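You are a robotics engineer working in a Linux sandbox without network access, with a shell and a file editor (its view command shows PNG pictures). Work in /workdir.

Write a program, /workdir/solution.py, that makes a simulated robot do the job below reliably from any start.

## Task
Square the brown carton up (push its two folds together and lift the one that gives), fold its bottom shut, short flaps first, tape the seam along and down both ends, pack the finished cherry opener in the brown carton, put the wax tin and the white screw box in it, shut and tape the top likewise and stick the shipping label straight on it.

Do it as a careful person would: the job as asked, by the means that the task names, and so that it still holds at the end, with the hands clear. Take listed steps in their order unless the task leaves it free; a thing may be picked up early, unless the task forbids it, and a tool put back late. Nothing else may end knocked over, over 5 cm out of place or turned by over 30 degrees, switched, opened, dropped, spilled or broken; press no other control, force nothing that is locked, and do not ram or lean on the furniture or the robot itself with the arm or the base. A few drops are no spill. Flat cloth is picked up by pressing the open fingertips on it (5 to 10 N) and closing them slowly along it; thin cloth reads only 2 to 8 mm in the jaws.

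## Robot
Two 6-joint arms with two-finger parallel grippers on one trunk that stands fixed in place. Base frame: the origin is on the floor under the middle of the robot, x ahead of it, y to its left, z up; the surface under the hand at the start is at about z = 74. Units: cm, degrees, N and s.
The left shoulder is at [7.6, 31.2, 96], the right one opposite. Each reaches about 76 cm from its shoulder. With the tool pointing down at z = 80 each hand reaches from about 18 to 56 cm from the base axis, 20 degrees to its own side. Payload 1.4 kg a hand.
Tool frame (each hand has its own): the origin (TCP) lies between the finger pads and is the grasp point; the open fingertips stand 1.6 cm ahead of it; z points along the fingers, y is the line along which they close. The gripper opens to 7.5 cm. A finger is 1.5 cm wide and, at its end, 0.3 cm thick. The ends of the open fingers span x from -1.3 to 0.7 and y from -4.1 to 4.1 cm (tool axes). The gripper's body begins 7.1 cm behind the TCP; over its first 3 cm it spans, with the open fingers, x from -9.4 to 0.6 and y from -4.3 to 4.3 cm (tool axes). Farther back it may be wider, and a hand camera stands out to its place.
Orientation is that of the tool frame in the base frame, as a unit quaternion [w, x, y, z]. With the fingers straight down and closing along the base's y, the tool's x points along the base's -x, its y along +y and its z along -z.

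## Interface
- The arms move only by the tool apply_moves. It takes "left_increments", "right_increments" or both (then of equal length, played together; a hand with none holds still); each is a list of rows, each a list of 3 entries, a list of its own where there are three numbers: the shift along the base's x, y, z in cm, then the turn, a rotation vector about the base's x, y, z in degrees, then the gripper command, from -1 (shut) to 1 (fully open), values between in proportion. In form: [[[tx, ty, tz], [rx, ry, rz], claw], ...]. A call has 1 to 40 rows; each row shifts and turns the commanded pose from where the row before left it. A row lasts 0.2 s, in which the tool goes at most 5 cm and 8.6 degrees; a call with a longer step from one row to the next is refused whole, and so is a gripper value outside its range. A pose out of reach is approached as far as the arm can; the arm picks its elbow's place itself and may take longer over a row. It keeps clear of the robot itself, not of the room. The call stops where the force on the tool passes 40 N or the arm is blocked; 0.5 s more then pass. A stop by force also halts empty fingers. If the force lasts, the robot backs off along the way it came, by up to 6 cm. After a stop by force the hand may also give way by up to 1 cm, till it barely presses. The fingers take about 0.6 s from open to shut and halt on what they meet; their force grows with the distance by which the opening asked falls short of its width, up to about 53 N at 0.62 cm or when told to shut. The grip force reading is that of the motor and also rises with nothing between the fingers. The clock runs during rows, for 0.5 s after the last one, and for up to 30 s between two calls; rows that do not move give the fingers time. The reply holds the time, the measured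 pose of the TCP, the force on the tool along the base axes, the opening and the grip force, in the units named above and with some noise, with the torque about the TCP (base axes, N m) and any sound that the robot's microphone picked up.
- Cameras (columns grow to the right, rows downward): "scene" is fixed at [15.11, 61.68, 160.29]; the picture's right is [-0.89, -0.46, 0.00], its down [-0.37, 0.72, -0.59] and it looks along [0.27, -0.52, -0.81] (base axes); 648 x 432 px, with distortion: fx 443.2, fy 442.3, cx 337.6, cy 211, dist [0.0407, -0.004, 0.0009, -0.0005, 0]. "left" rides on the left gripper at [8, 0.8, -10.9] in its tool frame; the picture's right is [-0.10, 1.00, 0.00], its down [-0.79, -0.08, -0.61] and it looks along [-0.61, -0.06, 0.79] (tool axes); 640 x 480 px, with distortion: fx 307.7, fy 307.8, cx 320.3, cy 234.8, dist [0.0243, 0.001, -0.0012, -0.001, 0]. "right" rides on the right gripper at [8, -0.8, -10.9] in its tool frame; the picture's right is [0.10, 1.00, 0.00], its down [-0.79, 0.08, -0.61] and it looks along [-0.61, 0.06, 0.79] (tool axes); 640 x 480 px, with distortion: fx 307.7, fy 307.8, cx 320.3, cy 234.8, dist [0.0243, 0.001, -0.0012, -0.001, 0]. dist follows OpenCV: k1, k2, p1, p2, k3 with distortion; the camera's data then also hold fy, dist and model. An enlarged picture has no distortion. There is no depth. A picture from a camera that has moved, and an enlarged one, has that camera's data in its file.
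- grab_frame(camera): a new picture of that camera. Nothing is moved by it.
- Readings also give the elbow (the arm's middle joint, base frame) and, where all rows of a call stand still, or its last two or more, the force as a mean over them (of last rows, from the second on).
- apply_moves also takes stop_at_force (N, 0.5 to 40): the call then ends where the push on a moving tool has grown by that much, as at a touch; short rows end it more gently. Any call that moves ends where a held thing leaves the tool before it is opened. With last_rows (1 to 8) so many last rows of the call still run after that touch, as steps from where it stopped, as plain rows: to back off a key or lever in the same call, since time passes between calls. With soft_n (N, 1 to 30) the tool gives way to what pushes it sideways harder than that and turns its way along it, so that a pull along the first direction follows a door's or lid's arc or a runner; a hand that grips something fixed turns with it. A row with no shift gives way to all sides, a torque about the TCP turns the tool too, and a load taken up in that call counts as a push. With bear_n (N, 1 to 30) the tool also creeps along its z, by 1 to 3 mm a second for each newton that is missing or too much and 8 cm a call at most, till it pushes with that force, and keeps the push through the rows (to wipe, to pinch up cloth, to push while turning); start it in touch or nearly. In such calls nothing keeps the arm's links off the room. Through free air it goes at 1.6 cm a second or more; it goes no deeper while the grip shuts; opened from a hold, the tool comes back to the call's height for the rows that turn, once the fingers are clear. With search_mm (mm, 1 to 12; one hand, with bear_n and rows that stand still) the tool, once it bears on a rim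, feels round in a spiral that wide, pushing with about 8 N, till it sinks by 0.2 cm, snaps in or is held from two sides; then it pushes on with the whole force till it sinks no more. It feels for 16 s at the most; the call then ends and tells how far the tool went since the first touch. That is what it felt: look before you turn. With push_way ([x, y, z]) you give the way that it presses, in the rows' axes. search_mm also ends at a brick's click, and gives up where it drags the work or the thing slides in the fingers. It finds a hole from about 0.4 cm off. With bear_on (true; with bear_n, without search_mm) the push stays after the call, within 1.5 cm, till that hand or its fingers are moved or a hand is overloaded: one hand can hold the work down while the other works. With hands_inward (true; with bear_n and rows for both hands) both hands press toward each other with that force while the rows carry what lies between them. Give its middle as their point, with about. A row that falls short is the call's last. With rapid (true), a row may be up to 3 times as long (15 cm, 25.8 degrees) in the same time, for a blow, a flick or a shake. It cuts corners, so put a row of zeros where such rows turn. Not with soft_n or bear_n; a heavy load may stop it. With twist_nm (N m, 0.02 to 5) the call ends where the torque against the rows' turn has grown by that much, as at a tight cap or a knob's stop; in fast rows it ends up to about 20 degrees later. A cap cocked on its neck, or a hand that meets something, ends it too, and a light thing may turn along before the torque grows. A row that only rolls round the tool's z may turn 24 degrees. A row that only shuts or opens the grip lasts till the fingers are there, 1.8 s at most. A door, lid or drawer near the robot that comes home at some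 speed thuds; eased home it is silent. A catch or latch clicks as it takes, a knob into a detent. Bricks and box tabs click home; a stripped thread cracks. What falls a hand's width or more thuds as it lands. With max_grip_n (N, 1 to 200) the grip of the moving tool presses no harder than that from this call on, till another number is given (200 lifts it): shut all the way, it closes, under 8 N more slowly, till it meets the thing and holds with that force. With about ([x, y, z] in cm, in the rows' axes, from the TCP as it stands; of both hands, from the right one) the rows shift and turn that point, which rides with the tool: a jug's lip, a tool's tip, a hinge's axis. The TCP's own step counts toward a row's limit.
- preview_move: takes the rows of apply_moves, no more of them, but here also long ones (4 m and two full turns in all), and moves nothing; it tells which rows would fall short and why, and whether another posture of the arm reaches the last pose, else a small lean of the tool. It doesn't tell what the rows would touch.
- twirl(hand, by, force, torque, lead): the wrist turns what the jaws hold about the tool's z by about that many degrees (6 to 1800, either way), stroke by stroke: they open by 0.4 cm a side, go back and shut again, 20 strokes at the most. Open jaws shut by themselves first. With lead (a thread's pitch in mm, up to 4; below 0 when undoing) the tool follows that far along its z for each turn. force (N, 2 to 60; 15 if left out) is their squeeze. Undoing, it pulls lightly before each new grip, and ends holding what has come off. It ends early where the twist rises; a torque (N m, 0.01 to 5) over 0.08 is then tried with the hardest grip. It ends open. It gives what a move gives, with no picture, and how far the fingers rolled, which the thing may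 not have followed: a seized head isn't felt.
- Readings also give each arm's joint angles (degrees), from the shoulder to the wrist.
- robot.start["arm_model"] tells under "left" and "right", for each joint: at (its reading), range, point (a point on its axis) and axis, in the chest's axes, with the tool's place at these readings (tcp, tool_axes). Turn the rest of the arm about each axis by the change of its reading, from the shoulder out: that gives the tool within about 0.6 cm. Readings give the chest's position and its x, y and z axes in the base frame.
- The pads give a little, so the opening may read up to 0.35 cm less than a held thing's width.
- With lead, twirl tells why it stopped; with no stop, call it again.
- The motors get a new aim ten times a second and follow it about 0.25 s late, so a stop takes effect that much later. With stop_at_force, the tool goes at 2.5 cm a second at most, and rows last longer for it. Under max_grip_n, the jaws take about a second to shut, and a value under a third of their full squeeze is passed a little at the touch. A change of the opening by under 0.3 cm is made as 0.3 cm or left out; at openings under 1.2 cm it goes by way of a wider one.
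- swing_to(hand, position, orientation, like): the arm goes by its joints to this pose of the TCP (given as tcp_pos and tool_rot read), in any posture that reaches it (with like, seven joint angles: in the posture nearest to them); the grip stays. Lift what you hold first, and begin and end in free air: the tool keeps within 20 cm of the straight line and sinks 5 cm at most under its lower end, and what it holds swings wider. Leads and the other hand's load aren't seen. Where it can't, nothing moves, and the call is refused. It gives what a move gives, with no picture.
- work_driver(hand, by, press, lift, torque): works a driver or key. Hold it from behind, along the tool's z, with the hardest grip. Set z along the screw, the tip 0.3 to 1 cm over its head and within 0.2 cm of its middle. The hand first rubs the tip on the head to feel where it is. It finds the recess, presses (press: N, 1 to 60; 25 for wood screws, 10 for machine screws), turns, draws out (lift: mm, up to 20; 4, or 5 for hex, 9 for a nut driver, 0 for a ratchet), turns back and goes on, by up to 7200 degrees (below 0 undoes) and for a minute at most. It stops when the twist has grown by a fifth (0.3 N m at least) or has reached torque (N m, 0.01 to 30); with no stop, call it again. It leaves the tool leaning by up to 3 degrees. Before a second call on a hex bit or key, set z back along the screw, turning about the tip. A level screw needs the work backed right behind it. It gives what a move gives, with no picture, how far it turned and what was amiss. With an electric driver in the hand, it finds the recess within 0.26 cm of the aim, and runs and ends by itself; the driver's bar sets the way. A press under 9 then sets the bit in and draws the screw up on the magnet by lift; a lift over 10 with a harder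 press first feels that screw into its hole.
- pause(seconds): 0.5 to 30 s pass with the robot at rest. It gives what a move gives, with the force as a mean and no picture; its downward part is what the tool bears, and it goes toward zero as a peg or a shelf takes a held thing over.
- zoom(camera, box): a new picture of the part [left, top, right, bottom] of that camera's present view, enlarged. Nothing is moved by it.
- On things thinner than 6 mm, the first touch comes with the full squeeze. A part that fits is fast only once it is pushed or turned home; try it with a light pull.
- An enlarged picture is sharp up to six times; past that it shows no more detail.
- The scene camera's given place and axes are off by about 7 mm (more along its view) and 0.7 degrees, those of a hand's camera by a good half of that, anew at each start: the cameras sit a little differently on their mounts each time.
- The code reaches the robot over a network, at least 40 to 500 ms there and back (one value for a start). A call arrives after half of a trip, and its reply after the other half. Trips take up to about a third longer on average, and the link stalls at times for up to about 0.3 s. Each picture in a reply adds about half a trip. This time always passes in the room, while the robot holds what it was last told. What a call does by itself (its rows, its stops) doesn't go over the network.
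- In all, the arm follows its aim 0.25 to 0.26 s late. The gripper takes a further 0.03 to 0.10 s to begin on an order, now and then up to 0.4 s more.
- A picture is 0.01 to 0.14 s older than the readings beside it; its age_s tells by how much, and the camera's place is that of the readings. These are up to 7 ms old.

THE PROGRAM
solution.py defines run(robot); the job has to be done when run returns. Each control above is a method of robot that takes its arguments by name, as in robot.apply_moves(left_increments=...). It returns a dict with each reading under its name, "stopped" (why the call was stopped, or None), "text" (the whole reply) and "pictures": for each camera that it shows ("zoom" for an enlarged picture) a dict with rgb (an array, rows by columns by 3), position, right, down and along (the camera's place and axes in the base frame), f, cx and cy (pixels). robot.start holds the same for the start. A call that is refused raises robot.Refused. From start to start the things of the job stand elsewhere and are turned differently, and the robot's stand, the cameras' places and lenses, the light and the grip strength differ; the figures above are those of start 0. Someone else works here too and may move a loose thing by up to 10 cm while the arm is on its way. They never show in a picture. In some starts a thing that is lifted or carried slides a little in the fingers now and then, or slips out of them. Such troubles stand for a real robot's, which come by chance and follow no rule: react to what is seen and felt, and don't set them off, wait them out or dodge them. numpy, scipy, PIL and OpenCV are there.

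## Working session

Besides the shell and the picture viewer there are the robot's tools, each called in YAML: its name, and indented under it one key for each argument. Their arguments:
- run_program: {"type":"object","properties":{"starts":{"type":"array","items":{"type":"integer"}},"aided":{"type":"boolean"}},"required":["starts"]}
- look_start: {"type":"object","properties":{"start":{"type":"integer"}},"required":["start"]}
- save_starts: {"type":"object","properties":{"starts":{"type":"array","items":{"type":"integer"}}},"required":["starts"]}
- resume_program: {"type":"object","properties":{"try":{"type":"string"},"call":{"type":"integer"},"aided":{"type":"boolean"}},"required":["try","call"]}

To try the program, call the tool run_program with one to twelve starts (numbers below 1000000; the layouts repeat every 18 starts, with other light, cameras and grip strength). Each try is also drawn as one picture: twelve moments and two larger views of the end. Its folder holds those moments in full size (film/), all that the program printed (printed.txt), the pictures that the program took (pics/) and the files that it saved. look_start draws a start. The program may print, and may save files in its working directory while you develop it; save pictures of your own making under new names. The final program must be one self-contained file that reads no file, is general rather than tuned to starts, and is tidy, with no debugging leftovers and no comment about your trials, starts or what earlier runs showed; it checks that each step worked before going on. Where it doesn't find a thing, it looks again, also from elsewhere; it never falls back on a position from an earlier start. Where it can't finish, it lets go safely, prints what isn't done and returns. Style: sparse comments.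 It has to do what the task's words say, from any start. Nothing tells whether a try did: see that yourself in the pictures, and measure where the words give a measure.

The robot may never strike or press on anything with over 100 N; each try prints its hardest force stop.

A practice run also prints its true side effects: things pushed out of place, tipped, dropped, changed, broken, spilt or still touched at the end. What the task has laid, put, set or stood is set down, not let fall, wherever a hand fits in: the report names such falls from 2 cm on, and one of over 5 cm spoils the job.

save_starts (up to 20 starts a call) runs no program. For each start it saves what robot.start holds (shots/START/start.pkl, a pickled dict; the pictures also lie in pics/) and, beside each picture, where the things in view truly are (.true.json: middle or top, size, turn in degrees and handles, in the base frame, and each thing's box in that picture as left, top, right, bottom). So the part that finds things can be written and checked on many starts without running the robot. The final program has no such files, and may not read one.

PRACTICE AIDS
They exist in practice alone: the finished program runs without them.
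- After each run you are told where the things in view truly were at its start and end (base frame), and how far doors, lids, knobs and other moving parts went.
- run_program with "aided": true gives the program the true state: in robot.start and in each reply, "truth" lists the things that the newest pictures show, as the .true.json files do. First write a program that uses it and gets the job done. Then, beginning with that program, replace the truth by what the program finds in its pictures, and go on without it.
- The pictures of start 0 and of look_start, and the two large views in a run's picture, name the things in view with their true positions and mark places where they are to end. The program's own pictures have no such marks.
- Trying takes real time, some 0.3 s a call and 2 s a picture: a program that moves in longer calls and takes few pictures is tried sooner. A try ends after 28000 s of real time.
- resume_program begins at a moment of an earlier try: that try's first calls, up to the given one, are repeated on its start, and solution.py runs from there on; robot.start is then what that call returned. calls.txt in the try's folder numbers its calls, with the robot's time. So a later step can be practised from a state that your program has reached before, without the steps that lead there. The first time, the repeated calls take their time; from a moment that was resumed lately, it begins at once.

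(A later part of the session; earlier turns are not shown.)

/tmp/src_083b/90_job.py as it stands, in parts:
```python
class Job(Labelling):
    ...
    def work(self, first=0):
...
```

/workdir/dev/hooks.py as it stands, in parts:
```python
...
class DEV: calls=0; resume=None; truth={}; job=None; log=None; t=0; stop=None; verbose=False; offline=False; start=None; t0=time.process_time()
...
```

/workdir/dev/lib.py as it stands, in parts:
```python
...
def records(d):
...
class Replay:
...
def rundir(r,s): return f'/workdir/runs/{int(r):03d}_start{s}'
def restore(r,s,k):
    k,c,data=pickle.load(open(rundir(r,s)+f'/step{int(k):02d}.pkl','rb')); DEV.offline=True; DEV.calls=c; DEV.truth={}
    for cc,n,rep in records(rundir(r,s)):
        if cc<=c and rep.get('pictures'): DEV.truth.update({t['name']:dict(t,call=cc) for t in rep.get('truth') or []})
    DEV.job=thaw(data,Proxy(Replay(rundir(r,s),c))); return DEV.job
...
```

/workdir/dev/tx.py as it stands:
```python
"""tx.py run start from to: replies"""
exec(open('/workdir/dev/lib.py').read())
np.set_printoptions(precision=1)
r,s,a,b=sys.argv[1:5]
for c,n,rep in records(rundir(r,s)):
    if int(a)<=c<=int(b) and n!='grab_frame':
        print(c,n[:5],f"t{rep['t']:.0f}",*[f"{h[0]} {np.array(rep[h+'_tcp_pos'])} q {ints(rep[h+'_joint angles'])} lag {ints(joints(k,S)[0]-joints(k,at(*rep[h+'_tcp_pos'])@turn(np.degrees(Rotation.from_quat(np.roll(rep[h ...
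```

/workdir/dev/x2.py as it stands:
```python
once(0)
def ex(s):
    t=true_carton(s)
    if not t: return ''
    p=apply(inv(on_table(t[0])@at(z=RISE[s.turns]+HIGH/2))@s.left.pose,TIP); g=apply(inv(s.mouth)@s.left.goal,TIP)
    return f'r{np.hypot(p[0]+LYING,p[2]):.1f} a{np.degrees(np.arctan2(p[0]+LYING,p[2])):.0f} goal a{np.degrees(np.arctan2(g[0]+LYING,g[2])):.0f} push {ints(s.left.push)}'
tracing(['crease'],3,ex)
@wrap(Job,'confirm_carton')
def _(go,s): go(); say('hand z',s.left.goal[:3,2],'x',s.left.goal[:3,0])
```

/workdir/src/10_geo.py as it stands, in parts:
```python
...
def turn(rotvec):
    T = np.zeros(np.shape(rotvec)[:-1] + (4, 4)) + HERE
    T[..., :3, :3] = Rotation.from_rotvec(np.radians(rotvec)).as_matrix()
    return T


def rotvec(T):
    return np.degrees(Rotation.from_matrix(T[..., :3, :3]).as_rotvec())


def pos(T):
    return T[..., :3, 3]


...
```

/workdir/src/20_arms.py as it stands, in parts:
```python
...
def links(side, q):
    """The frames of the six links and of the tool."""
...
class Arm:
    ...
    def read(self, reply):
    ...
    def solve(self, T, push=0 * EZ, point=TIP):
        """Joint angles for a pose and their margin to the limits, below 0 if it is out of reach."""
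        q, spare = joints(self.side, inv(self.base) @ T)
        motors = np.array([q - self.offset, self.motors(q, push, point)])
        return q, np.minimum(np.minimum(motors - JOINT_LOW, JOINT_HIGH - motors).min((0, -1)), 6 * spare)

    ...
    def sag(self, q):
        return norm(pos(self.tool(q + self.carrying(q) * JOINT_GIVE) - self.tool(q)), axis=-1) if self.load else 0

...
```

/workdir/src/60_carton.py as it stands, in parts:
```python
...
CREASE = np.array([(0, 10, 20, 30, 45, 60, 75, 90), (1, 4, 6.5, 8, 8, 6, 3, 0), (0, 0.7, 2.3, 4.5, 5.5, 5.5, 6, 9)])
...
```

```bash
cd /workdir && dev/pr
```

```text
--- 086_start2
== 4 fold the bottom's long flaps #131 t319 cpu0
#135 see k1 [38.1 -0.4 -1.9] 88 0 94 53 97 d [0.5 -0.3 -2. ] m0.87/1 | e [0.4 -0.1 0.1] 88 0 96 53 98 tilt 90
#139 confirm [-0.2 0.8 -0.4 0.3] 0.99
hand z [-0.2 -0.6 -0.8] x [-0.1 0.8 -0.6]
#141 l [27.6 -0.2 101. ] 0 0 1 r [48. -0.7 92.6] 0 0 0 | [37.7 -0.2 -2. ] 88 0 96 53 98 90 r6.7 a-13 goal a87 push 0 0 -9
#143 l [29.4 -0.4 101.3] 2 0 -1 r [47.4 -0.6 92.7] -2 0 0 | [37.7 -0.4 -2.5] 88 7 96 53 98 90 r6.9 a2 goal a87 push 0 0 -9
#145 l [31.7 -0.1 100.9] 7 -1 -4 r [47.2 -0.7 92.6] -7 0 0 | [37.5 -0.2 -4.8] 89 25 96 53 98 91 r7.1 a23 goal a87 push 0 0 -9
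#147 l [37.1 -0.3 99.1] 4 -1 -4 r [45.2 -0.6 92.7] -5 1 0 | [35.7 0.2 -4.8] 88 26 96 54 98 90 r11.0 a65 goal a87 push 0 0 -9
#149 l [35.9 -0.2 96.4] 3 0 -4 r [45.4 -0.5 92.5] -2 0 0 | [35.8 0.2 -4.8] 88 26 96 74 98 90 r9.0 a77 goal a87 push 0 0 -9
#151 l [34. 1.4 92.3] 0 -1 -3 r [47. -0.5 92.7] 0 -1 0 | [36.7 0.2 -6. ] 88 25 96 59 98 90 r6.2 a110 goal a87 push 0 0 -9
#153 l [34. 1.4 92.3] 0 -1 -3 r [47.1 -0.5 92.8] 0 0 0 | [36.7 0.2 -6. ] 88 25 96 59 98 90 r6.2 a110 goal a87 push 0 0 -9
#156 l [35.1 0.1 98.8] 0 0 0 r [48.6 -0.6 93.1] 0 0 0 | [36.7 0.2 -6. ] 88 25 96 53 98 90 r8.3 a58 goal a39 push 0 0 0
#158 l [35.3 -0.5 101.6] 0 0 0 r [49.1 -0.6 93. ] 0 -1 0 | [36.7 0.2 -6. ] 88 25 96 53 98 90 r10.3 a45 goal a39 push 0 0 0
#162 see k1 [36.8 0.2 -5.5] 88 25 94 53 97 d [-1.3 0.5 -3.6] m0.85/1 | e [0.2 -0.1 0.5] 88 25 96 53 98 tilt 90
#162 !! a long flap stands up fold_long_flaps
```

```bash
cd /workdir && cat >> dev/x2.py <<'EOF'
CREASE[2]=(0,2,5,8,9,9,8,9)
EOF
sed -i "s/tracing(\['crease'\],3,ex)/tracing(['crease'],1,ex)/; s/ goal a{.*push {ints(s.left.push)}//" dev/x2.py; python3 dev/build.py x2.py from=84:2:20 stop=5
```

```text
resume 084_start2 call 131
2047 lines
```

resume_program:
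  try: "084_start2"
  call: 131
  aided: true

```text
start 2: the program ran to its end; ended at 396 s after 71 calls; force stops 0; side effects: none; picture: runs/087_start2/film.png
truly, at the start (base frame, cm): brown carton middle [46.1, 2.9, 74.2], turned -97.0 degrees; finished cherry opener middle [41.7, 31.9, 76.0], turned -177.0 degrees; brown carton inside top [40.7, 3.6, 82.6], turned -97.0 degrees; wax tin middle [60.8, 27.0, 75.1], turned -13.0 degrees; white screw box middle [72.6, 36.7, 75.0], turned -45.0 degrees; shipping label middle [76.4, -35.1, 81.5], turned -105.0 degrees; brown carton left bottom flap middle [37.2, 10.9, 74.9], turned to 0.0 degrees (shut 90.0, open 0.0); brown carton back bottom flap middle [33.8, -12.1, 75.1], turned to 0.0 degrees (shut 90.0, open 0.0); brown carton left wall middle [47.0, 9.6, 74.9], turned to 2.0 degrees (shut 90.0, open 0.0); brown carton front bottom flap middle [36.0, 4.2, 74.2], turned to 0.0 degrees (shut 90.0, open 0.0); brown carton back wall middle [44.0, -13.5, 75.1], turned to 178.0 degrees (shut 90.0, open 0.0); brown carton left top flap middle [56.8, 8.3, 74.9], turned to 0.0 degrees (shut 90.0, open 0.0); brown carton front top flap middle [56.3, 1.5, 74.2], turned to 0.0 degrees (shut 90.0, open 0.0); brown carton back top flap middle [54.2, -14.8, 75.1], turned to 0.0 degrees (shut 90.0, open 0.0); blue tape gun middle [45.4, -37.6, 76.9], turned 10.0 degrees
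truly, at the end (base frame, cm): brown carton middle [27.7, 1.2, 88.4], turned -96.0 degrees; finished cherry opener middle [41.7, 31.9, 76.0], turned -177.0 degrees; brown carton inside top [36.1, 0.3, 93.9], turned -96.0 degrees; wax tin middle [60.8, 27.0, 75.1], turned -13.0 degrees; white screw box middle [72.6, 36.7, 75.0], turned -45.0 degrees; shipping label middle [76.4, -35.1, 81.5], turned -105.0 degrees; brown carton right bottom flap middle [35.1, -11.0, 93.5], turned to 97.6 degrees (shut 90.0, open 0.0); brown carton front bottom flap middle [29.7, 1.0, 98.2], turned to 28.4 degrees (shut 90.0, open 0.0); brown carton back bottom flap middle [41.1, -0.9, 97.0], turned to 53.4 degrees (shut 90.0, open 0.0); brown carton right wall middle [34.5, -15.1, 88.4], turned to 87.6 degrees (shut 90.0, open 0.0); brown carton left bottom flap middle [37.1, 10.9, 93.6], turned to 96.1 degrees (shut 90.0, open 0.0); brown carton back wall middle [44.4, -1.2, 88.4], turned to 92.4 degrees (shut 90.0, open 0.0); brown carton left wall middle [37.7, 15.1, 88.4], turned to 87.6 degrees (shut 90.0, open 0.0); brown carton right top flap middle [34.5, -15.1, 78.5], turned to 0.0 degrees (shut 90.0, open 0.0); brown carton front top flap middle [27.8, 1.2, 78.1], turned to 1.1 degrees (shut 90.0, open 0.0); brown carton back top flap middle [44.3, -1.2, 78.1], turned to 1.4 degrees (shut 90.0, open 0.0)
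truly, parts that move: brown carton left bottom flap turns from 90 (shut) to 0 (open) degrees: 0 at the start, 0 to 96.2 on the way, 96.1 at the end; brown carton back bottom flap turns from 90 (shut) to 0 (open) degrees: 0 at the start, 0 to 75.9 on the way, 53.4 at the end; brown carton left wall turns from 90 (shut) to 0 (open) degrees: 2 at the start, 2 to 88 on the way, 87.6 at the end; brown carton front bottom flap turns from 90 (shut) to 0 (open) degrees: 0 at the start, 0 to 73.1 on the way, 28.4 at the end; brown carton back wall turns from 90 (shut) to 0 (open) degrees: 178 at the start, 91.7 to 178 on the way, 92.4 at the end; brown carton left top flap turns from 90 (shut) to 0 (open) degrees: 0 at the start, 0 to 0 on the way, 0 at the end; brown carton front top flap turns from 90 (shut) to 0 (open) degrees: 0 at the start, 0 to 4.2 on the way, 1.1 at the end; brown carton back top flap turns from 90 (shut) to 0 (open) degrees: 0 at the start, 0 to 1.4 on the way, 1.4 at the end
```

```bash
cd /workdir && dev/pr | sed -n '9,28p'
```

```text
#147 l [27.8 0.1 101. ] 0 -1 -1 r [47.8 -0.7 92.4] 0 0 0 | [37.7 -0.2 -2. ] 88 0 96 53 98 90 r6.7 a-12
#149 l [28.4 0.2 101. ] 0 -1 -1 r [47.5 -0.6 92.3] 0 0 0 | [37.8 -0.3 -2. ] 88 0 96 53 98 90 r6.7 a-8
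#151 l [28.6 0.2 101. ] 1 -1 0 r [47.4 -0.6 92.3] 0 0 0 | [37.8 -0.3 -2. ] 88 2 96 53 98 90 r6.7 a-6
#153 l [29.1 0.1 101. ] 2 -1 -1 r [47.4 -0.6 92.3] -2 0 0 | [37.7 -0.3 -2.5] 88 6 96 53 98 90 r6.6 a-0
#155 l [29.7 0.2 101. ] 4 -1 -2 r [47.3 -0.6 92.3] -4 0 0 | [37.7 -0.2 -2.5] 88 10 96 53 98 90 r6.6 a5
#157 l [30.2 0.2 100.9] 5 -1 -3 r [47.3 -0.6 92.3] -5 0 0 | [37.7 -0.3 -3.1] 88 14 96 53 98 90 r6.6 a9
#159 l [30.7 0.3 100.7] 5 -1 -3 r [47.3 -0.6 92.3] -6 0 0 | [37.6 -0.2 -3.1] 88 18 96 53 98 90 r6.5 a15
#161 l [31.1 0.3 100.5] 6 -1 -4 r [47.2 -0.6 92.3] -6 0 0 | [37.6 -0.2 -3.1] 88 21 96 53 98 90 r6.5 a19
#163 l [31.5 0.3 100.4] 7 -1 -5 r [47.3 -0.6 92.3] -7 0 0 | [37.6 -0.2 -3.1] 88 26 96 53 98 90 r6.4 a22
#165 l [33. 0.2 99.4] 7 0 -6 r [47.2 -0.7 92.3] -8 0 0 | [37.5 -0.2 -3.1] 88 44 96 53 98 90 r6.4 a39
#167 l [34.6 0.1 98.7] 6 0 -5 r [46.8 -0.8 92.2] -7 1 0 | [36.8 -0.2 -4.2] 88 61 96 53 98 90 r7.6 a56
#169 l [36. 0.4 97.6] 5 0 -4 r [46. -0.9 92.2] -6 2 0 | [35.5 0.1 -6.6] 88 34 96 53 98 90 r9.5 a71
#171 l [36.5 0.6 97.2] 4 -1 -5 r [45.2 -0.7 92.4] -4 1 0 | [35.6 0.1 -6.6] 88 34 96 56 98 90 r9.8 a74
#173 l [36. 0.7 96.1] 4 -1 -4 r [45.3 -0.6 92.3] -4 0 0 | [35.7 0. -6.6] 88 34 96 64 98 90 r8.9 a79
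#175 l [35.6 0.7 95.2] 3 -1 -3 r [45.5 -0.6 92.5] -2 1 0 | [35.8 0. -6.6] 88 34 96 71 98 90 r8.3 a84
#177 l [35.4 0.8 94.5] 2 -1 -3 r [45.5 -0.4 92.5] -1 0 0 | [35.9 0. -6.6] 88 34 96 76 98 90 r7.9 a89
#179 l [35.3 0.7 94.4] 1 -1 -6 r [45.9 -0.4 92.6] 0 0 0 | [35.9 0.1 -6.6] 88 33 96 76 98 90 r7.8 a90
#181 l [34.9 0.7 94.4] 0 -2 -9 r [47. -0.4 92.7] 0 0 0 | [35.5 0.1 -6.6] 88 34 96 76 98 90 r7.8 a90
#183 l [34.9 0.7 94.4] 0 -2 -9 r [46.9 -0.4 92.6] 0 0 0 | [35.5 0.1 -6.6] 88 34 96 76 98 90 r7.8 a90
#185 l [34.9 0.7 94.4] 0 -2 -9 r [46.9 -0.4 92.6] 0 0 0 | [35.5 0.1 -6.6] 88 34 96 76 98 90 r7.8 a90
```

```bash
cd /workdir && cat > /tmp/q.py <<'EOF'
import numpy as np
R=np.random.RandomState(0); n=400; rad=np.radians
def sim(ff,closed=0,r0=6.45,steps=14):
    R=np.random.RandomState(0)
    k=R.uniform(.8,1.25,n); ex,ez,ep=R.randn(3,n)*[[.5],[.4],[.5]]; bx,bz,bp=R.randn(3,n)*[[.6],[1],[.6]]; mu=R.uniform(.33,.45,n); kx=R.uniform(.8,1.5,n); kz=R.uniform(1.5,3,n)
    th=np.zeros(n); r=r0+ez; s=np.zeros(n); off=np.zeros(n,bool); cmd=np.zeros(n); slid=np.zeros(n); Nmax=0; rmax=r
    for a in np.linspace(0,90,steps):
        if closed:
            slid=s-ep; m=np.degrees(np.arctan2(r*np.sin(rad(th))+s-ex-slid,r*np.cos(rad(th))-ez)); cmd=np.minimum(np.clip(a,m+closed[0],m+closed[1]),90) if a<90 else 90+0*m
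        else: cmd=a+0*th
        fx0,fz0=ff(cmd); rc=np.interp(cmd,(45,90),(r0,5.2)); gx,gz=rc*np.sin(rad(cmd))+ex+slid,rc*np.cos(rad(cmd))+ez
        for i in range(500):
            S,C=np.sin(rad(th)),np.cos(rad(th)); fx=fx0+bx+kx*(gx-r*S-s); fz=fz0+bz+kz*(r*C-gz); fp=np.maximum(fx0+bp+1.2*(s-ep),0)
            N=np.maximum(fx*C+fz*S,0); T=fx*S-fz*C; tau=k*np.interp(th,(0,26,45,63,77,90),(0,54,58,50,38,33))
            th=np.where(off,th,np.clip(th+.03*np.maximum(N*r-tau,0),0,90)); r=np.clip(r+.05*np.sign(T)*np.maximum(abs(T)-mu*N,0),.5,9); off|=r>8.1
            d=fx-fp; s=s+.05*np.sign(d)*np.maximum(abs(d)-.25*(1.5+np.maximum(fz,0)),0)
        Nmax=np.maximum(Nmax,N*~off*(th<88)); rmax=np.maximum(rmax,r)
    return f'off {np.mean(off&(th<85)):.2f} stuck {np.mean(~off&(th<80)):.2f} N95 {np.percentile(Nmax,95):.1f} r95 {np.percentile(rmax,95):.1f} r5 {np.percentile(r,5):.1f}'
A=(0,10,20,30,45,60,75,90)
old=lambda a:(np.interp(a,A,(1,4,6.5,8,8,6,3,0)),np.interp(a,A,(0,.7,2.3,4.5,5.5,5.5,6,9)))
print('old',sim(old))
for g in (.9,1.05):
  for b in (-8,0,8):
    def ff(a): N=g*np.interp(a,A,(1,4.3,7,8.7,9,8.5,7.5,9)); d=rad(np.clip(a+b*np.sin(rad(2*a)),0,90)); return N*np.cos(d),N*np.sin(d)
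    print(g,b,'open',sim(ff),'| closed',sim(ff,(0,18)))
EOF
dev/py /tmp/q.py
```

```text
old off 0.31 stuck 0.11 N95 11.4 r95 8.9 r5 0.5
0.9 -8 open off 0.07 stuck 0.26 N95 11.3 r95 8.3 r5 0.5 | closed off 0.09 stuck 0.34 N95 10.9 r95 8.5 r5 0.5
0.9 0 open off 0.01 stuck 0.37 N95 10.9 r95 7.4 r5 0.5 | closed off 0.04 stuck 0.43 N95 10.7 r95 7.6 r5 0.5
0.9 8 open off 0.01 stuck 0.56 N95 10.5 r95 7.4 r5 0.5 | closed off 0.01 stuck 0.59 N95 10.6 r95 7.3 r5 0.5
1.05 -8 open off 0.32 stuck 0.07 N95 11.4 r95 9.0 r5 0.5 | closed off 0.29 stuck 0.11 N95 11.3 r95 9.0 r5 0.5
1.05 0 open off 0.17 stuck 0.12 N95 11.4 r95 9.0 r5 0.5 | closed off 0.16 stuck 0.18 N95 11.2 r95 8.9 r5 0.5
1.05 8 open off 0.04 stuck 0.28 N95 11.1 r95 8.0 r5 0.5 | closed off 0.05 stuck 0.35 N95 11.0 r95 8.4 r5 0.5
```

```bash
cd /workdir && cat > /tmp/q.py <<'EOF'
import numpy as np
n=400; rad=np.radians
def sim(lead=10,b=0,gain=.08,want=7,N0=1,r0=6.3,steps=24,up=.7,useslid=1):
    R=np.random.RandomState(0)
    k=R.uniform(.8,1.25,n); ex,ez,ep=R.randn(3,n)*[[.5],[.4],[.5]]; bx,bz,bp=R.randn(3,n)*[[.6],[1],[.6]]; mu=R.uniform(.33,.45,n); kx=R.uniform(.8,1.5,n); kz=R.uniform(1.5,3,n)
    th=np.zeros(n); r=r0+ez; s=np.zeros(n); off=np.zeros(n,bool); Nmax=0; rmax=r; F=N0+0*th; last=0*th; done=0*th; m=0*th; slid=0*th
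    for j in range(steps):
        cmd=np.minimum(m+lead,90); d=rad(np.minimum(cmd+b,90))
        fx0,fz0=F*np.cos(d),F*np.sin(d); rc=np.interp(cmd,(45,90),(r0,5.2)); gx,gz=rc*np.sin(rad(cmd))+ex+slid,rc*np.cos(rad(cmd))+ez
        for i in range(400):
            S,C=np.sin(rad(th)),np.cos(rad(th)); fx=fx0+bx+kx*(gx-r*S-s); fz=fz0+bz+kz*(r*C-gz); fp=np.maximum(fx0+bp+1.2*(s-ep),0)
            N=np.maximum(fx*C+fz*S,0); T=fx*S-fz*C; tau=k*np.interp(th,(0,26,45,63,77,90),(0,54,58,50,38,33))
            th=np.where(off,th,np.clip(th+.03*np.maximum(N*r-tau,0),0,90)); r=np.clip(r+.05*np.sign(T)*np.maximum(abs(T)-mu*N,0),.5,9); off|=r>8.1
            d=fx-fp; s=s+.05*np.sign(d)*np.maximum(abs(d)-.25*(1.5+np.maximum(fz,0)),0)
        Nmax=np.maximum(Nmax,N*~off*(th<88)); rmax=np.maximum(rmax,r)
        slid=(s-ep)*useslid; m=np.degrees(np.arctan2(r*np.sin(rad(th))+s-ex-slid,r*np.cos(rad(th))-ez))
        F=np.where(m>72,F,np.clip(F+np.minimum(gain*(want-(m-last))*(j>0),up),0,13)); last=m; done+=m<72
    return f'off {np.mean(off&(th<85)):.2f} stuck {np.mean(~off&(th<80)):.2f} N95 {np.percentile(Nmax,95):.1f} r95 {np.percentile(rmax,95):.1f} r5 {np.percentile(r,5):.1f} steps {np.median(done)}'
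for lead,b in((5,0),(10,0),(10,-8),(15,-10),(15,-15),(20,-15)):
    for u in (0,1): print(lead,b,u,sim(lead,b,.08,10,6,useslid=u))
EOF
dev/py /tmp/q.py
```

```text
5 0 0 off 0.28 stuck 0.00 N95 11.5 r95 9.0 r5 6.1 steps 11.0
5 0 1 off 0.20 stuck 0.01 N95 11.9 r95 9.0 r5 5.7 steps 10.0
10 0 0 off 0.05 stuck 0.01 N95 11.8 r95 9.0 r5 5.7 steps 9.0
10 0 1 off 0.10 stuck 0.04 N95 12.1 r95 9.0 r5 5.0 steps 9.0
10 -8 0 off 0.22 stuck 0.00 N95 11.6 r95 9.0 r5 6.0 steps 9.0
10 -8 1 off 0.23 stuck 0.00 N95 11.7 r95 9.0 r5 5.8 steps 9.0
15 -10 0 off 0.05 stuck 0.01 N95 11.8 r95 9.0 r5 5.7 steps 8.0
15 -10 1 off 0.14 stuck 0.02 N95 11.9 r95 9.0 r5 5.5 steps 8.0
15 -15 0 off 0.14 stuck 0.00 N95 11.6 r95 9.0 r5 5.9 steps 8.0
15 -15 1 off 0.23 stuck 0.00 N95 11.7 r95 9.0 r5 5.8 steps 8.0
20 -15 0 off 0.03 stuck 0.03 N95 12.0 r95 8.3 r5 5.3 steps 7.0
20 -15 1 off 0.10 stuck 0.03 N95 12.3 r95 9.0 r5 5.1 steps 7.0
```

```bash
cd /workdir && sed -i '/^for lead/,$d' /tmp/q.py && cat >> /tmp/q.py <<'EOF'
for lead,b in((12,0),(15,0),(10,5),(18,-5)):
    for r0 in (5.9,6.3):
        print(lead,b,r0,sim(lead,b,.08,9,6,r0,useslid=0),'|',sim(lead,b,.06,9,5,r0,useslid=0))
EOF
dev/py /tmp/q.py
```

```text
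12 0 5.9 off 0.01 stuck 0.06 N95 12.7 r95 8.8 r5 4.2 steps 10.0 | off 0.01 stuck 0.11 N95 12.9 r95 8.0 r5 0.5 steps 14.0
12 0 6.3 off 0.01 stuck 0.03 N95 12.0 r95 7.7 r5 5.1 steps 9.0 | off 0.01 stuck 0.08 N95 12.5 r95 7.5 r5 0.5 steps 13.0
15 0 5.9 off 0.01 stuck 0.15 N95 13.2 r95 7.0 r5 0.5 steps 10.0 | off 0.00 stuck 0.21 N95 13.4 r95 6.8 r5 0.5 steps 13.0
15 0 6.3 off 0.00 stuck 0.12 N95 12.5 r95 7.0 r5 0.5 steps 9.0 | off 0.00 stuck 0.19 N95 13.3 r95 7.0 r5 0.5 steps 12.0
10 5 5.9 off 0.01 stuck 0.10 N95 12.8 r95 7.5 r5 1.1 steps 11.0 | off 0.01 stuck 0.13 N95 12.8 r95 7.6 r5 0.5 steps 15.0
10 5 6.3 off 0.01 stuck 0.07 N95 12.3 r95 7.2 r5 4.3 steps 10.0 | off 0.01 stuck 0.10 N95 12.4 r95 7.1 r5 0.5 steps 14.0
18 -5 5.9 off 0.00 stuck 0.16 N95 13.5 r95 7.0 r5 0.5 steps 9.0 | off 0.00 stuck 0.23 N95 13.5 r95 7.1 r5 0.5 steps 12.0
18 -5 6.3 off 0.00 stuck 0.14 N95 13.2 r95 7.0 r5 0.5 steps 8.0 | off 0.00 stuck 0.19 N95 13.5 r95 7.0 r5 0.5 steps 11.0
```

```bash
cd /workdir && cat > dev/t2.py <<'EOF'
exec(open('/workdir/dev/lib.py').read())
np.set_printoptions(precision=1)
for r,s in ((87,2),(84,3),(84,6),(83,0),(84,2),(84,4),(84,7)):
  o=[]
  for c,n,rep in records(rundir(r,s)):
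    if 'sent' in rep and n=='apply_moves':
        for h,S in zip(('left','right'),rep['sent']):
            d=norm(pos(S)-rep[h+'_tcp_pos']); b='blocked' in (rep['stopped'] or '') and h in rep['stopped']
            a=norm(rotvec(S@inv(turn(np.degrees(Rotation.from_quat(np.roll(rep[h+'_tool_rot'],-1)).as_rotvec())))))
            if d>4.9 or b: o.append(f"{c}{h[0]}{'*B*' if b else ''} d{d:.1f} a{a:.0f} F{norm(rep[h+'_force']):.0f}")
  print(r,s,' | '.join(o))
for c,n,rep in records(rundir(84,3)):
    if c in(513,): print(rep['text'][:900])
EOF
dev/py dev/t2.py; dev/py dev/tx.py 84 3 510 515 l; dev/py dev/tx.py 84 6 506 509 r; grep -B3 -A3 '#513' runs/084_start3/printed.txt | cut -c1-200
```

```text
87 2 164r d5.0 a12 F7
84 3 183r d8.2 a17 F18 | 184r d8.2 a17 F19 | 185r d8.2 a17 F18 | 186r d8.2 a17 F18 | 187r d8.2 a17 F18 | 188r d8.2 a17 F18 | 189r d8.2 a17 F18 | 190r d8.2 a17 F18 | 191r d8.2 a17 F19 | 192r d8.2 a17 F17 | 193r d8.2 a17 F18 | 194r d8.2 a17 F18 | 195r d8.2 a17 F17 | 220l d6.3 a12 F20 | 221l d6.3 a12 F19 | 222l d6.3 a12 F18 | 223l d6.3 a12 F19 | 224l d6.3 a12 F20 | 225l d6.3 a12 F20 | 226l d6.3 a12 F19 | 227l d6.3 a12 F19 | 228l d6.3 a12 F20 | 229l d6.3 a12 F20 | 230l d6.3 a12 F19 | 506r d7.7 a14 F17 | 507r d7.7 a14 F18 | 508r d7.7 a14 F18 | 509r d7.7 a14 F17 | 510r d7.7 a14 F17 | 511r d7.7 a14 F17 | 512r d7.7 a14 F17 | 513l*B* d8.2 a17 F1 | 513r d9.3 a17 F5 | 530r d7.8 a15 F17 | 531r d7.8 a15 F16 | 532r d7.8 a15 F18 | 533r d7.8 a15 F18 | 534l*B* d8.2 a16 F1 | 534r d9.3 a18 F4 | 551r d7.9 a14 F18 | 552r d7.9 a14 F18 | 553r d7.9 a14 F18 | 554r d7.9 a14 F18 | 555r d7.8 a14 F18 | 556r d7.8 a14 F18 | 557l*B* d8.3 a16 F1 | 557r d9.4 a17 F4 | 558l*B* d4.2 a8 F0 | 573r d7.9 a15 F19 | 574r d7.9 a15 F18 | 575r d7.9 a15 F17 | 576l*B* d8.0 a16 F1 | 576r d9.6 a18 F5 |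 578l*B* d4.6 a8 F1 | 581l*B* d5.1 a9 F1
84 6 170r d7.9 a16 F19 | 171r d7.9 a16 F20 | 172r d7.9 a16 F20 | 173r d7.9 a16 F19 | 174r d7.9 a16 F19 | 175r d7.9 a16 F20 | 176r d7.9 a16 F20 | 177r d7.9 a16 F19 | 178r d7.9 a16 F20 | 179r d7.9 a16 F19 | 180r d7.9 a16 F20 | 181r d7.9 a16 F19 | 182r d7.9 a16 F20 | 183r d7.9 a16 F20 | 209l d7.0 a14 F20 | 210l d7.0 a14 F21 | 211l d7.0 a14 F21 | 212l d7.0 a14 F21 | 213l d7.0 a14 F21 | 214l d7.0 a14 F20 | 215l d7.0 a14 F20 | 216l d7.0 a14 F20 | 217l d7.0 a14 F21 | 218l d7.0 a14 F20 | 219l d7.0 a14 F21 | 220l d7.0 a14 F20 | 221l d7.0 a14 F20 | 476r d8.5 a15 F19 | 477r d8.5 a15 F17 | 478r d8.5 a15 F18 | 479r d8.5 a15 F18 | 480r d8.5 a15 F17 | 481r d8.5 a15 F18 | 482r d8.5 a15 F17 | 483r d8.5 a15 F17 | 484r d8.5 a15 F17 | 485r d8.5 a15 F16 | 486r d8.5 a15 F17 | 487r d8.5 a15 F17 | 488r d8.5 a15 F17 | 489r d8.5 a15 F17 | 490r d8.5 a15 F17 | 491r d8.5 a15 F18 | 508r*B* d7.2 a15 F1 | 523l d6.6 a11 F21 | 524l d6.6 a11 F21 | 525l d7.3 a12 F2 | 525r*B* d7.5 a17 F1 | 529r*B* d4.2 a8 F0 | 530r*B* d4.4 a8 F1 | 531r*B* d4.2 a8 F1 | 534r*B* d6.8 a14 F1 | 535r*B* d3.7 a8 F2 | 548l d6.4 a11 F21 | 549l d6.4 a11 F21 | 550l d6.4 a11 F20 | 551l d7.2 a13 F1 | 551r*B* d7.3 a17 F1 | 552r*B* d3.5 a7 F1 | 557r*B* d7.0 a14 F1 | 558r*B* d3.8 a7 F1
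83 0 195r d7.2 a15 F20 | 196r d7.2 a15 F19 | 197r d7.2 a15 F20 | 198r d7.2 a15 F19 | 199r d7.2 a15 F19 | 200r d7.2 a15 F20 | 201r d7.2 a15 F19 | 202r d7.2 a15 F18 | 203r d7.2 a15 F19 | 204r d7.2 a15 F19 | 205r d7.2 a15 F20 | 206r d7.2 a15 F19 | 207r d7.2 a15 F20 | 208r d7.2 a15 F19 | 209r d7.2 a15 F21 | 210r d7.2 a15 F19 | 211r d7.2 a15 F19 | 235l d6.2 a13 F23 | 236l d6.2 a13 F23 | 237l d6.2 a13 F23 | 238l d6.2 a13 F23 | 239l d6.2 a13 F22 | 240l d6.3 a13 F23 | 241l d6.3 a13 F23 | 242l d6.3 a13 F22 | 243l d6.3 a13 F23 | 244l d6.3 a14 F22 | 245l d6.3 a14 F21 | 246l d6.3 a14 F23 | 247l d6.4 a14 F21 | 248l d6.4 a14 F23 | 249l d6.4 a14 F23 | 250l d6.5 a14 F22 | 251l d6.5 a14 F22 | 252l d6.5 a14 F22 | 253l d6.5 a14 F23 | 385l d33.2 a59 F3 | 566r d7.5 a14 F17 | 567r d7.5 a14 F17 | 568r d7.5 a14 F18 | 569r d7.5 a14 F17 | 570r d7.5 a14 F17 | 571r d7.5 a14 F16 | 572r d7.5 a14 F18 | 573r d7.5 a14 F16 | 574r d7.5 a14 F17 | 575r d7.5 a14 F17 | 576r d7.5 a14 F17 | 577r d7.5 a14 F16 | 578r d7.5 a14 F18 | 602l d7.0 a13 F27 | 603l d7.0 a13 F25 | 604l d7.0 a13 F25 | 605l d7.0 a13 F25 | 606l d7.9 a15 F1 | 606r*B* d8.6 a17 F1 | 621l d7.0 a12 F25 | 622l d7.0 a12 F24 | 623l d7.0 a12 F25 | 624l d7.0 a12 F24 | 625l d7.0 a12 F24 | 626l d7.0 a12 F24 | 627l d7.0 a12 F25 | 628l d7.0 a12 F25 | 629l d7.0 a12 F23 | 630l d7.0 a12 F26 | 631l d7.0 a12 F24 | 632l d7.0 a12 F25
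84 2 263r d7.6 a15 F18 | 264r d7.6 a15 F18 | 265r d7.6 a15 F18 | 266r d7.6 a15 F18 | 267r d7.6 a15 F18 | 268r d7.6 a15 F19 | 269r d7.6 a15 F17 | 270r d7.6 a15 F17 | 271r d7.6 a16 F18 | 272r d7.6 a16 F18 | 273r d7.6 a16 F17 | 274r d7.6 a16 F19 | 275r d7.6 a16 F19 | 276r d7.6 a16 F18 | 303l d6.9 a13 F22 | 304l d6.9 a14 F21 | 305l d6.9 a14 F21 | 306l d6.9 a14 F22 | 307l d6.9 a14 F21 | 308l d6.9 a14 F21 | 309l d6.9 a14 F22 | 310l d6.9 a14 F21 | 311l d6.9 a14 F22 | 312l d6.9 a14 F22 | 313l d7.0 a14 F20 | 314l d7.0 a14 F22 | 315l d7.0 a14 F22 | 316l d7.0 a14 F21 | 605r d8.2 a15 F18 | 606r d8.2 a15 F18 | 607r d8.2 a15 F17 | 608r d8.2 a15 F17 | 609r d8.2 a15 F18 | 610r d8.2 a15 F17 | 611r d8.2 a15 F17 | 612r d8.2 a15 F18 | 613r d8.2 a15 F18 | 614r d8.2 a15 F17 | 615r d8.2 a15 F18 | 616r d8.2 a15 F17 | 617r d8.2 a15 F18 | 618r d8.2 a15 F17 | 644l d6.6 a11 F20 | 645l d6.7 a11 F20 | 646l d6.7 a11 F21 | 647l d6.6 a11 F21 | 648l d6.7 a11 F21 | 649l d6.7 a11 F20 | 650l d6.7 a11 F21 | 651l d6.7 a11 F20 | 652l d6.7 a11 F20 | 653l d6.7 a11 F21 | 654l d6.7 a11 F21 | 655l d6.7 a11 F20 | 656l d6.7 a11 F21 | 657l d6.7 a11 F21 | 658l d6.7 a11 F21
84 4 182r d7.6 a16 F18 | 183r d7.6 a16 F18 | 184r d7.6 a16 F17 | 185r d7.6 a16 F17 | 186r d7.6 a16 F17 | 187r d7.6 a16 F18 | 188r d7.6 a16 F18 | 189r d7.6 a16 F18 | 190r d7.6 a16 F18 | 191r d7.6 a16 F18 | 192r d7.6 a16 F17 | 193r d7.6 a16 F18 | 194r d7.6 a16 F18 | 222l d7.3 a13 F21 | 223l d7.3 a13 F21 | 224l d7.3 a13 F21 | 225l d7.3 a13 F22 | 226l d7.3 a13 F21 | 227l d7.3 a13 F21 | 228l d7.3 a13 F21 | 229l d7.3 a13 F21 | 230l d7.3 a14 F20 | 231l d7.3 a14 F21 | 232l d7.3 a14 F21 | 233l d7.3 a14 F21 | 234l d7.3 a14 F20 | 235l d7.3 a14 F21 | 236l d7.3 a14 F21 | 237l d7.3 a14 F21 | 575r d7.6 a14 F17 | 576r d7.6 a14 F17 | 577r d7.6 a14 F17 | 578r d7.6 a14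 F17 | 579r d7.6 a14 F16 | 580r d7.6 a14 F18 | 581r d7.6 a14 F17 | 582r d7.6 a14 F17 | 583r d7.6 a14 F18 | 584r d7.6 a14 F17 | 585r d7.6 a14 F18 | 586r d7.6 a14 F18 | 613l d7.3 a12 F22 | 614l d7.3 a12 F22 | 615l d7.3 a12 F22 | 616l d7.3 a12 F23 | 617l d7.3 a12 F22 | 618l d7.3 a13 F22 | 619l d7.3 a12 F23 | 620l d7.3 a12 F22 | 621l d7.3 a13 F22 | 622l d7.3 a13 F22 | 623l d7.3 a13 F22 | 624l d7.3 a13 F21 | 625l d7.3 a13 F23 | 626l d7.3 a13 F22 | 627l d7.3 a13 F22
84 7 132r d5.7 a11 F8 | 278r d7.9 a16 F18 | 279r d7.9 a16 F18 | 280r d7.9 a16 F19 | 281r d7.9 a16 F18 | 282r d7.9 a16 F19 | 283r d7.9 a16 F18 | 284r d7.9 a16 F17 | 285r d7.9 a16 F18 | 286r d7.9 a16 F18 | 287r d7.9 a16 F18 | 288r d7.9 a16 F18 | 289r d7.9 a16 F19 | 290r d7.9 a16 F18 | 291r d7.9 a16 F18 | 292r d7.9 a16 F18 | 319l d6.7 a13 F21 | 320l d6.7 a13 F22 | 321l d6.7 a13 F20 | 322l d6.7 a13 F21 | 323l d6.7 a13 F21 | 324l d6.7 a13 F20 | 325l d6.7 a13 F21 | 326l d6.7 a13 F20 | 327l d6.7 a13 F20 | 328l d6.7 a13 F20 | 329l d6.7 a13 F21 | 330l d6.7 a13 F20 | 331l d6.7 a13 F22 | 332l d6.7 a13 F20 | 333l d6.7 a13 F20 | 652r d8.4 a15 F17 | 653r d8.4 a15 F17 | 654r d8.4 a15 F17 | 655r d8.4 a15 F16 | 656r d8.4 a15 F17 | 657r d8.4 a15 F17 | 658r d8.4 a15 F16 | 659r d8.4 a15 F16 | 660r d8.4 a15 F17 | 661r d8.4 a15 F17 | 662r d8.4 a15 F16 | 663r d8.4 a15 F17 | 664r d8.4 a15 F17 | 665r d8.4 a15 F17 | 691l d6.8 a11 F23 | 692l d6.8 a11 F22 | 693l d6.8 a11 F20 | 694l d6.8 a11 F21 | 695l d6.8 a11 F21 | 696l d6.8 a11 F20 | 697l d6.8 a11 F22 | 698l d6.8 a11 F21 | 699l d6.8 a11 F21 | 700l d6.8 a11 F20 | 701l d6.8 a11 F21 | 702l d6.8 a11 F22
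t: 1045.7
left_tcp_pos: [40.77, 21.68, 109.3]
left_tool_rot: [0.691, -0.02, 0.721, -0.041]
left_force: [-1.1, -0.1, 0.1]
left_torque: [-0.03, -0.05, -0.01]
left_opening: 2.18
left_grip_force: 50.0
left_joint angles: [22.0, -33.6, 0.0, 144.9, -18.8, 110.3, 5.8]
left_elbow: [-5.69, 34.71, 117.99]
right_tcp_pos: [40.9, -4.67, 89.74]
right_tool_rot: [0.258, -0.663, 0.665, 0.227]
right_force: [-1.8, -1.9, 4.3]
right_torque: [0.0, 0.02, 0.06]
right_opening: 6.31
right_grip_force: 1.7
right_joint angles: [27.8, 22.0, 0.0, 101.4, 32.9, 56.6, -54.8]
right_elbow: [16.5, -24.48, 120.52]
left joints allow a turn about the tool's z of: [120.0, -110.0]
chest position: [-0.0, 0.01, 96.0]
chest axes: [[1.0, 0.0, 0.0], [0.0, 1.0, 0.0], [0.0, 0.0, 1.0]]
heard: rip, snap
stops so far: 1
stopped in row 13 (left hand): the arm was blocked; the commanded pose is now the measured one
510 apply t1036 l [ 41.   21.8 108.7] q 22 -32 0 153 -36 110 6 lag 0 -1 -2 -6 -1 -1 F -2 0 0 o2.18 g50 |  rip
511 apply t1039 l [ 41.   21.7 108.9] q 22 -32 0 152 -35 110 6 lag 0 0 -1 -7 -1 -1 F -1 1 1 o2.18 g50 |  
512 apply t1042 l [ 40.9  21.5 111. ] q 22 -34 0 148 -30 111 6 lag 1 -1 -2 -6 -2 -2 F -2 2 0 o2.2 g50 |  rip
513 apply t1046 l [ 40.8  21.7 109.3] q 22 -34 0 145 -19 110 6 lag 1 -2 -3 -12 -2 -2 F -1 0 0 o2.18 g50 | stopped in row 13 (left hand): the arm was blocked; the commanded pose is now the measured one rip, snap
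514 apply t1047 l [ 41.   21.6 109.9] q 22 -33 0 145 -21 110 6 lag 0 -1 0 1 0 0 F 0 0 1 o2.18 g50 |  
515 apply t1050 l [ 40.7  25.5 113.4] q 11 -38 0 146 -24 100 6 lag 0 -2 0 1 0 1 F 2 -1 0 o2.18 g50 |  
506 apply t1056 r [ 17.5   6.3 121.3] q 53 -20 0 114 -3 34 -23 lag -1 -2 -1 -5 1 -1 F 1 1 -3 o2.18 g55 |  
507 apply t1058 r [ 17.4   6.3 121.3] q 53 -20 0 114 -3 34 -23 lag -1 -2 -1 -5 1 -1 F 1 -1 -4 o2.18 g55 |  
508 apply t1062 r [ 40.7 -18.3 108.3] q 32 -28 0 146 -26 123 6 lag 0 -2 -2 -10 0 -1 F -1 0 1 o2.18 g55 | stopped in row 16 (right hand): the arm was blocked; the commanded pose is now the measured one 
509 apply t1064 r [ 41.2 -18.  111.2] q 32 -28 0 144 -32 123 6 lag 0 -1 0 1 0 0 F -3 -3 -1 o2.18 g55 |  
#488 load r [-0.1 0.3 0. ] [-0.2 0.3 0.2] m1.00 roller [-3.5 7.1 30.5] e [0.5 -0.3 -0.2]
#500 see k-1 [40.5 -0. -1.1] 88 53 92 54 94 d [-0.2 -0.3 -0.1] m0.95/1 | e [-0.1 0. 0.7] 88 53 94 53 95 tilt 90
#504 load l [-0.5 -0.5 -0.3] [0.2 0.8 0.7] m0.57 roller [-0.8 19.1 4.4] e [-0.2 0.3 0.1]
#513 stopped in row 13 (left hand): the arm was blocked; the commanded pose rip, snap send<move<rips<<lambda>
#513 strip left RR
#513 !! stopped in row 13 (left hand): the arm was blocked; the commanded pose is now the measured one move<rips<lay_strip<tape_seam
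#514 REACH send<move<back_off<<lambda>
#523 see k-1 [40.9 0.6 -1.2] 88 53 92 55 94 d [0.4 0.6 -0.1] m0.94/1 | e [0.1 0.2 0.6] 88 53 94 53 95 tilt 90
#527 load l [0.1 0.2 0.1] [0.4 -0.1 0.4] m0.57 roller [-0.2 18.5 3.9] e [-0. 0.2 -0. ]
```

```bash
cd /workdir && cat > dev/t2.py <<'EOF'
exec(open('/workdir/dev/lib.py').read())
np.set_printoptions(precision=1)
D=[]
for r,s in ((84,3),(84,6),(83,0),(84,2),(84,4),(84,7),(84,5),(83,1),(83,7)):
  o=[]; prev={}
  for c,n,rep in records(rundir(r,s)):
    if 'sent' in rep and n=='apply_moves' and not rep['stopped']:
        for h,S in zip(('left','right'),rep['sent']):
            d=pos(S)-rep[h+'_tcp_pos']; F=norm(rep[h+'_force'])
            a=norm(rotvec(S@inv(turn(np.degrees(Rotation.from_quat(np.roll(rep[h+'_tool_rot'],-1)).as_rotvec())))))
            D.append((norm(d),a,F))
            if abs(rep[h+'_opening']-2.2)<.1 and ((s==3 and 494<c<513) or (s==6 and 508<c<525) or (s==0 and 598<c<606)) and abs(norm(d)-prev.get(h,0))>.1: o.append(f'{c} {d} {norm(d):.1f}')
            prev[h]=norm(d)
  if o: print(s,*o)
D=np.array(D); L=D[D[:,2]<4]; print(np.sort(L[:,0])[-25:],np.sort(L[:,1])[-8:])
EOF
dev/py dev/t2.py; grep -E '^ *(508|513)\b' runs/084_start[36]/calls.txt | cut -c1-300
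```

```text
3 496 [-0.1  0.2  4. ] 4.0 507 [-0.   0.3  3.7] 3.7 509 [-0.1  0.3  3.8] 3.8 510 [ 0.1 -0.4  4.4] 4.4 511 [ 0.1 -0.4  4.2] 4.2
6 509 [-0.3 -0.2  0.7] 0.8 512 [-0.2 -0.2  3.9] 3.9 524 [0.3 0.1 3.2] 3.3
0 603 [ 0.4 -0.   3.9] 3.9 604 [0.1 1.1 4.3] 4.5 605 [0.1 1.2 4.4] 4.6
[4.4 4.4 4.4 4.4 4.4 4.4 4.4 4.5 4.5 4.5 4.5 4.5 4.5 4.6 4.6 4.6 4.6 4.6 4.6 4.6 4.6 4.7 4.7 4.7 4.8] [12.  12.2 12.3 13.  13.3 13.5 14.  14.2]
runs/084_start3/calls.txt:508 1033.0 s apply_moves
runs/084_start3/calls.txt:513 1045.7 s apply_moves
runs/084_start6/calls.txt:508 1062.4 s apply_moves
runs/084_start6/calls.txt:513 1070.0 s apply_moves
```

```bash
cd /workdir && cat > dev/t2.py <<'EOF'
exec(open('/workdir/dev/lib.py').read())
np.set_printoptions(precision=1); say=lambda *a: None
old=Replay.apply_moves
def am(s,**k):
    j=DEV.job; c=s.R[0][0] if s.R else 0; pre={a.name:(a.sent,a.read_pose) for a in j.arms}; r=old(s,**k)
    if r['stopped'] or c in (512,):
        for n,v in k.items():
            a=getattr(j,n.split('_')[0],None)
            if a and a.load:
                P=pos(pre[a.name][0])+np.cumsum([x[0] for x in v],0); g=pos(links(a.side,a.solve(a.goal)[0]-a.offset)[-1])
                print(c,(r['stopped'] or '')[8:18],'of',len(v),'sag',round(a.sag(a.q),1),'trim',a.trim,'start',pos(pre[a.name][1])-g,'cmds',*(P[-3:]-g),'end',r[a.name+'_tcp_pos']-g)
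    return r
Replay.apply_moves=am
for s in (3,6):
    j=restore(84,s,12)
    try: j.work(12)
    except SystemExit: pass
EOF
dev/py dev/t2.py
```

```text
512  of 13 sag 3.8 trim [ 0.9 -0.1  0.9 -1.1 -0.8  0.1] start [-0.2  0.1 -2. ] cmds [-0.8 -2.8  6.4] [-0.5 -1.5  5.4] [-0.1 -0.3  4.4] end [-0.2 -0.2  0.2]
513 in row 13  of 13 sag 3.8 trim [ 0.9 -0.1  0.9 -1.1 -0.8  0.1] start [-0.2 -0.2 -2. ] cmds [-0.9 -2.8  6.3] [-0.5 -1.5  5.4] [-0.2 -0.2  4.4] end [-0.4  0.  -3.8]
534 in row 14  of 14 sag 3.8 trim [0. 0. 0. 0. 0. 0.] start [ 0. -0. -2.] cmds [-0.8 -3.2  6.5] [-0.5 -1.8  5.5] [-0.1 -0.3  4.5] end [-0.5  0.2 -3.7]
557 in row 14  of 14 sag 3.8 trim [ 0.1  0.6  0.2 -1.  -0.3  0.2] start [ 0.1  0.  -2.4] cmds [-0.7 -3.2  6.4] [-0.4 -1.8  5.4] [-0.  -0.3  4.4] end [-0.1  0.1 -3.9]
558 in row 6 ( of 6 sag 3.5 trim [ 0.1  0.6  0.2 -1.  -0.3  0.2] start [ 0. -0.  0.] cmds [ 0.3 -0.1  2.5] [ 0.4 -0.1  3.2] [ 0.5 -0.1  3.8] end [ 0.5  0.1 -0.4]
576 in row 9 ( of 9 sag 3.9 trim [ 0.1  0.1  0.2 -0.8  0.  -0. ] start [0.1 1.5 0.3] cmds [-0.7 -3.2  6.6] [-0.4 -1.7  5.6] [-0.  -0.3  4.5] end [-0.4  0.4 -3.5]
578 in row 8 ( of 8 sag 3.5 trim [ 0.1  0.1  0.2 -0.8  0.  -0. ] start [ 0.8 -2.7 -2.9] cmds [ 0.6 -1.   3. ] [ 0.4 -0.5  3.5] [0.2 0.  4.1] end [ 0.5 -0.4 -0.5]
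581 in row 5 ( of 5 sag 3.6 trim [0. 0. 0. 0. 0. 0.] start [-0.5 -0.  -9.8] cmds [ 0.1  0.3 -0.5] [-0.2  0.1  2.5] [-0.4  0.1  4.4] end [ 1.2 -0.3 -0.4]
508 in row 16  of 16 sag 3.0 trim [0. 0. 0. 0. 0. 0.] start [-23.5  24.8   9.7] cmds [-0.4  3.5  5.1] [-0.1  1.   4.3] [-0.1 -0.1  3.9] end [-0.3  0.2 -3.3]
512  of 2 sag 3.6 trim [0. 0. 0. 0. 0. 0.] start [0.4 0.5 0.1] cmds [-0.   0.1  2.3] [-0.1 -0.1  3.9] end [0.1 0.2 0. ]
525 in row 9 ( of 9 sag 3.3 trim [0. 0. 0. 0. 0. 0.] start [ 0.1 -1.4  0.4] cmds [-0.2  3.5  6.7] [0.  2.4 5.6] [0.3 1.2 4.4] end [-0.6 -0.4 -2.8]
529 in row 7 ( of 7 sag 3.2 trim [0. 0. 0. 0. 0. 0.] start [-0.8  3.9 -0.7] cmds [0.1 1.7 3.4] [0.2 0.9 3.6] [0.4 0.1 3.8] end [ 0.7  0.6 -0.3]
530 in row 6 ( of 6 sag 3.5 trim [0. 0. 0. 0. 0. 0.] start [ 1.5 -0.4 -9.2] cmds [ 1.1  1.  -1.6] [0.5 0.4 2.1] [ 0.  -0.   3.9] end [ 0.7  0.3 -0.5]
531 in row 6 ( of 6 sag 3.6 trim [0. 0. 0. 0. 0. 0.] start [0. 0. 0.] cmds [ 0.  -0.   2.6] [ 0.  -0.   3.3] [ 0. -0.  4.] end [ 0.3  0.1 -0.2]
534 in row 2 ( of 2 sag 3.6 trim [0. 0. 0. 0. 0. 0.] start [ 1.   0.5 -0.5] cmds [1.  0.4 3.2] [ 0.  -0.   3.9] end [-0.2 -0.1 -2.9]
535 in row 6 ( of 6 sag 3.3 trim [0. 0. 0. 0. 0. 0.] start [0. 0. 0.] cmds [0.2 0.  2.4] [0.3 0.  3. ] [0.3 0.1 3.6] end [ 0.3  0.1 -0. ]
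551 in row 9 ( of 9 sag 3.1 trim [0. 0. 0. 0. 0. 0.] start [-0.1  0.1  0.2] cmds [-0.2  3.5  6.7] [0.  2.4 5.6] [0.3 1.2 4.4] end [-0.6 -0.5 -2.7]
552 in row 6 ( of 6 sag 2.9 trim [0. 0. 0. 0. 0. 0.] start [0. 0. 0.] cmds [0.4 0.2 2.1] [0.5 0.2 2.6] [0.6 0.3 3.1] end [ 0.2  0.3 -0.3]
557 in row 4 ( of 4 sag 3.4 trim [0. 0. 0. 0. 0. 0.] start [-0.1 -0.7 -7.7] cmds [ 0.3 -0.2 -1.1] [ 0.2 -0.   2. ] [ 0.  -0.   3.8] end [-0.1 -0.  -3.2]
558 in row 6 ( of 6 sag 3.3 trim [0. 0. 0. 0. 0. 0.] start [0. 0. 0.] cmds [0.2 0.  2.4] [0.3 0.  3. ] [0.3 0.1 3.6] end [ 0.2  0.2 -0.2]
Stopped: stopped in row 4 (right hand): the arm was blocked; the commanded pose is now the measured one. Not done: tape the top; stick the label on.
```

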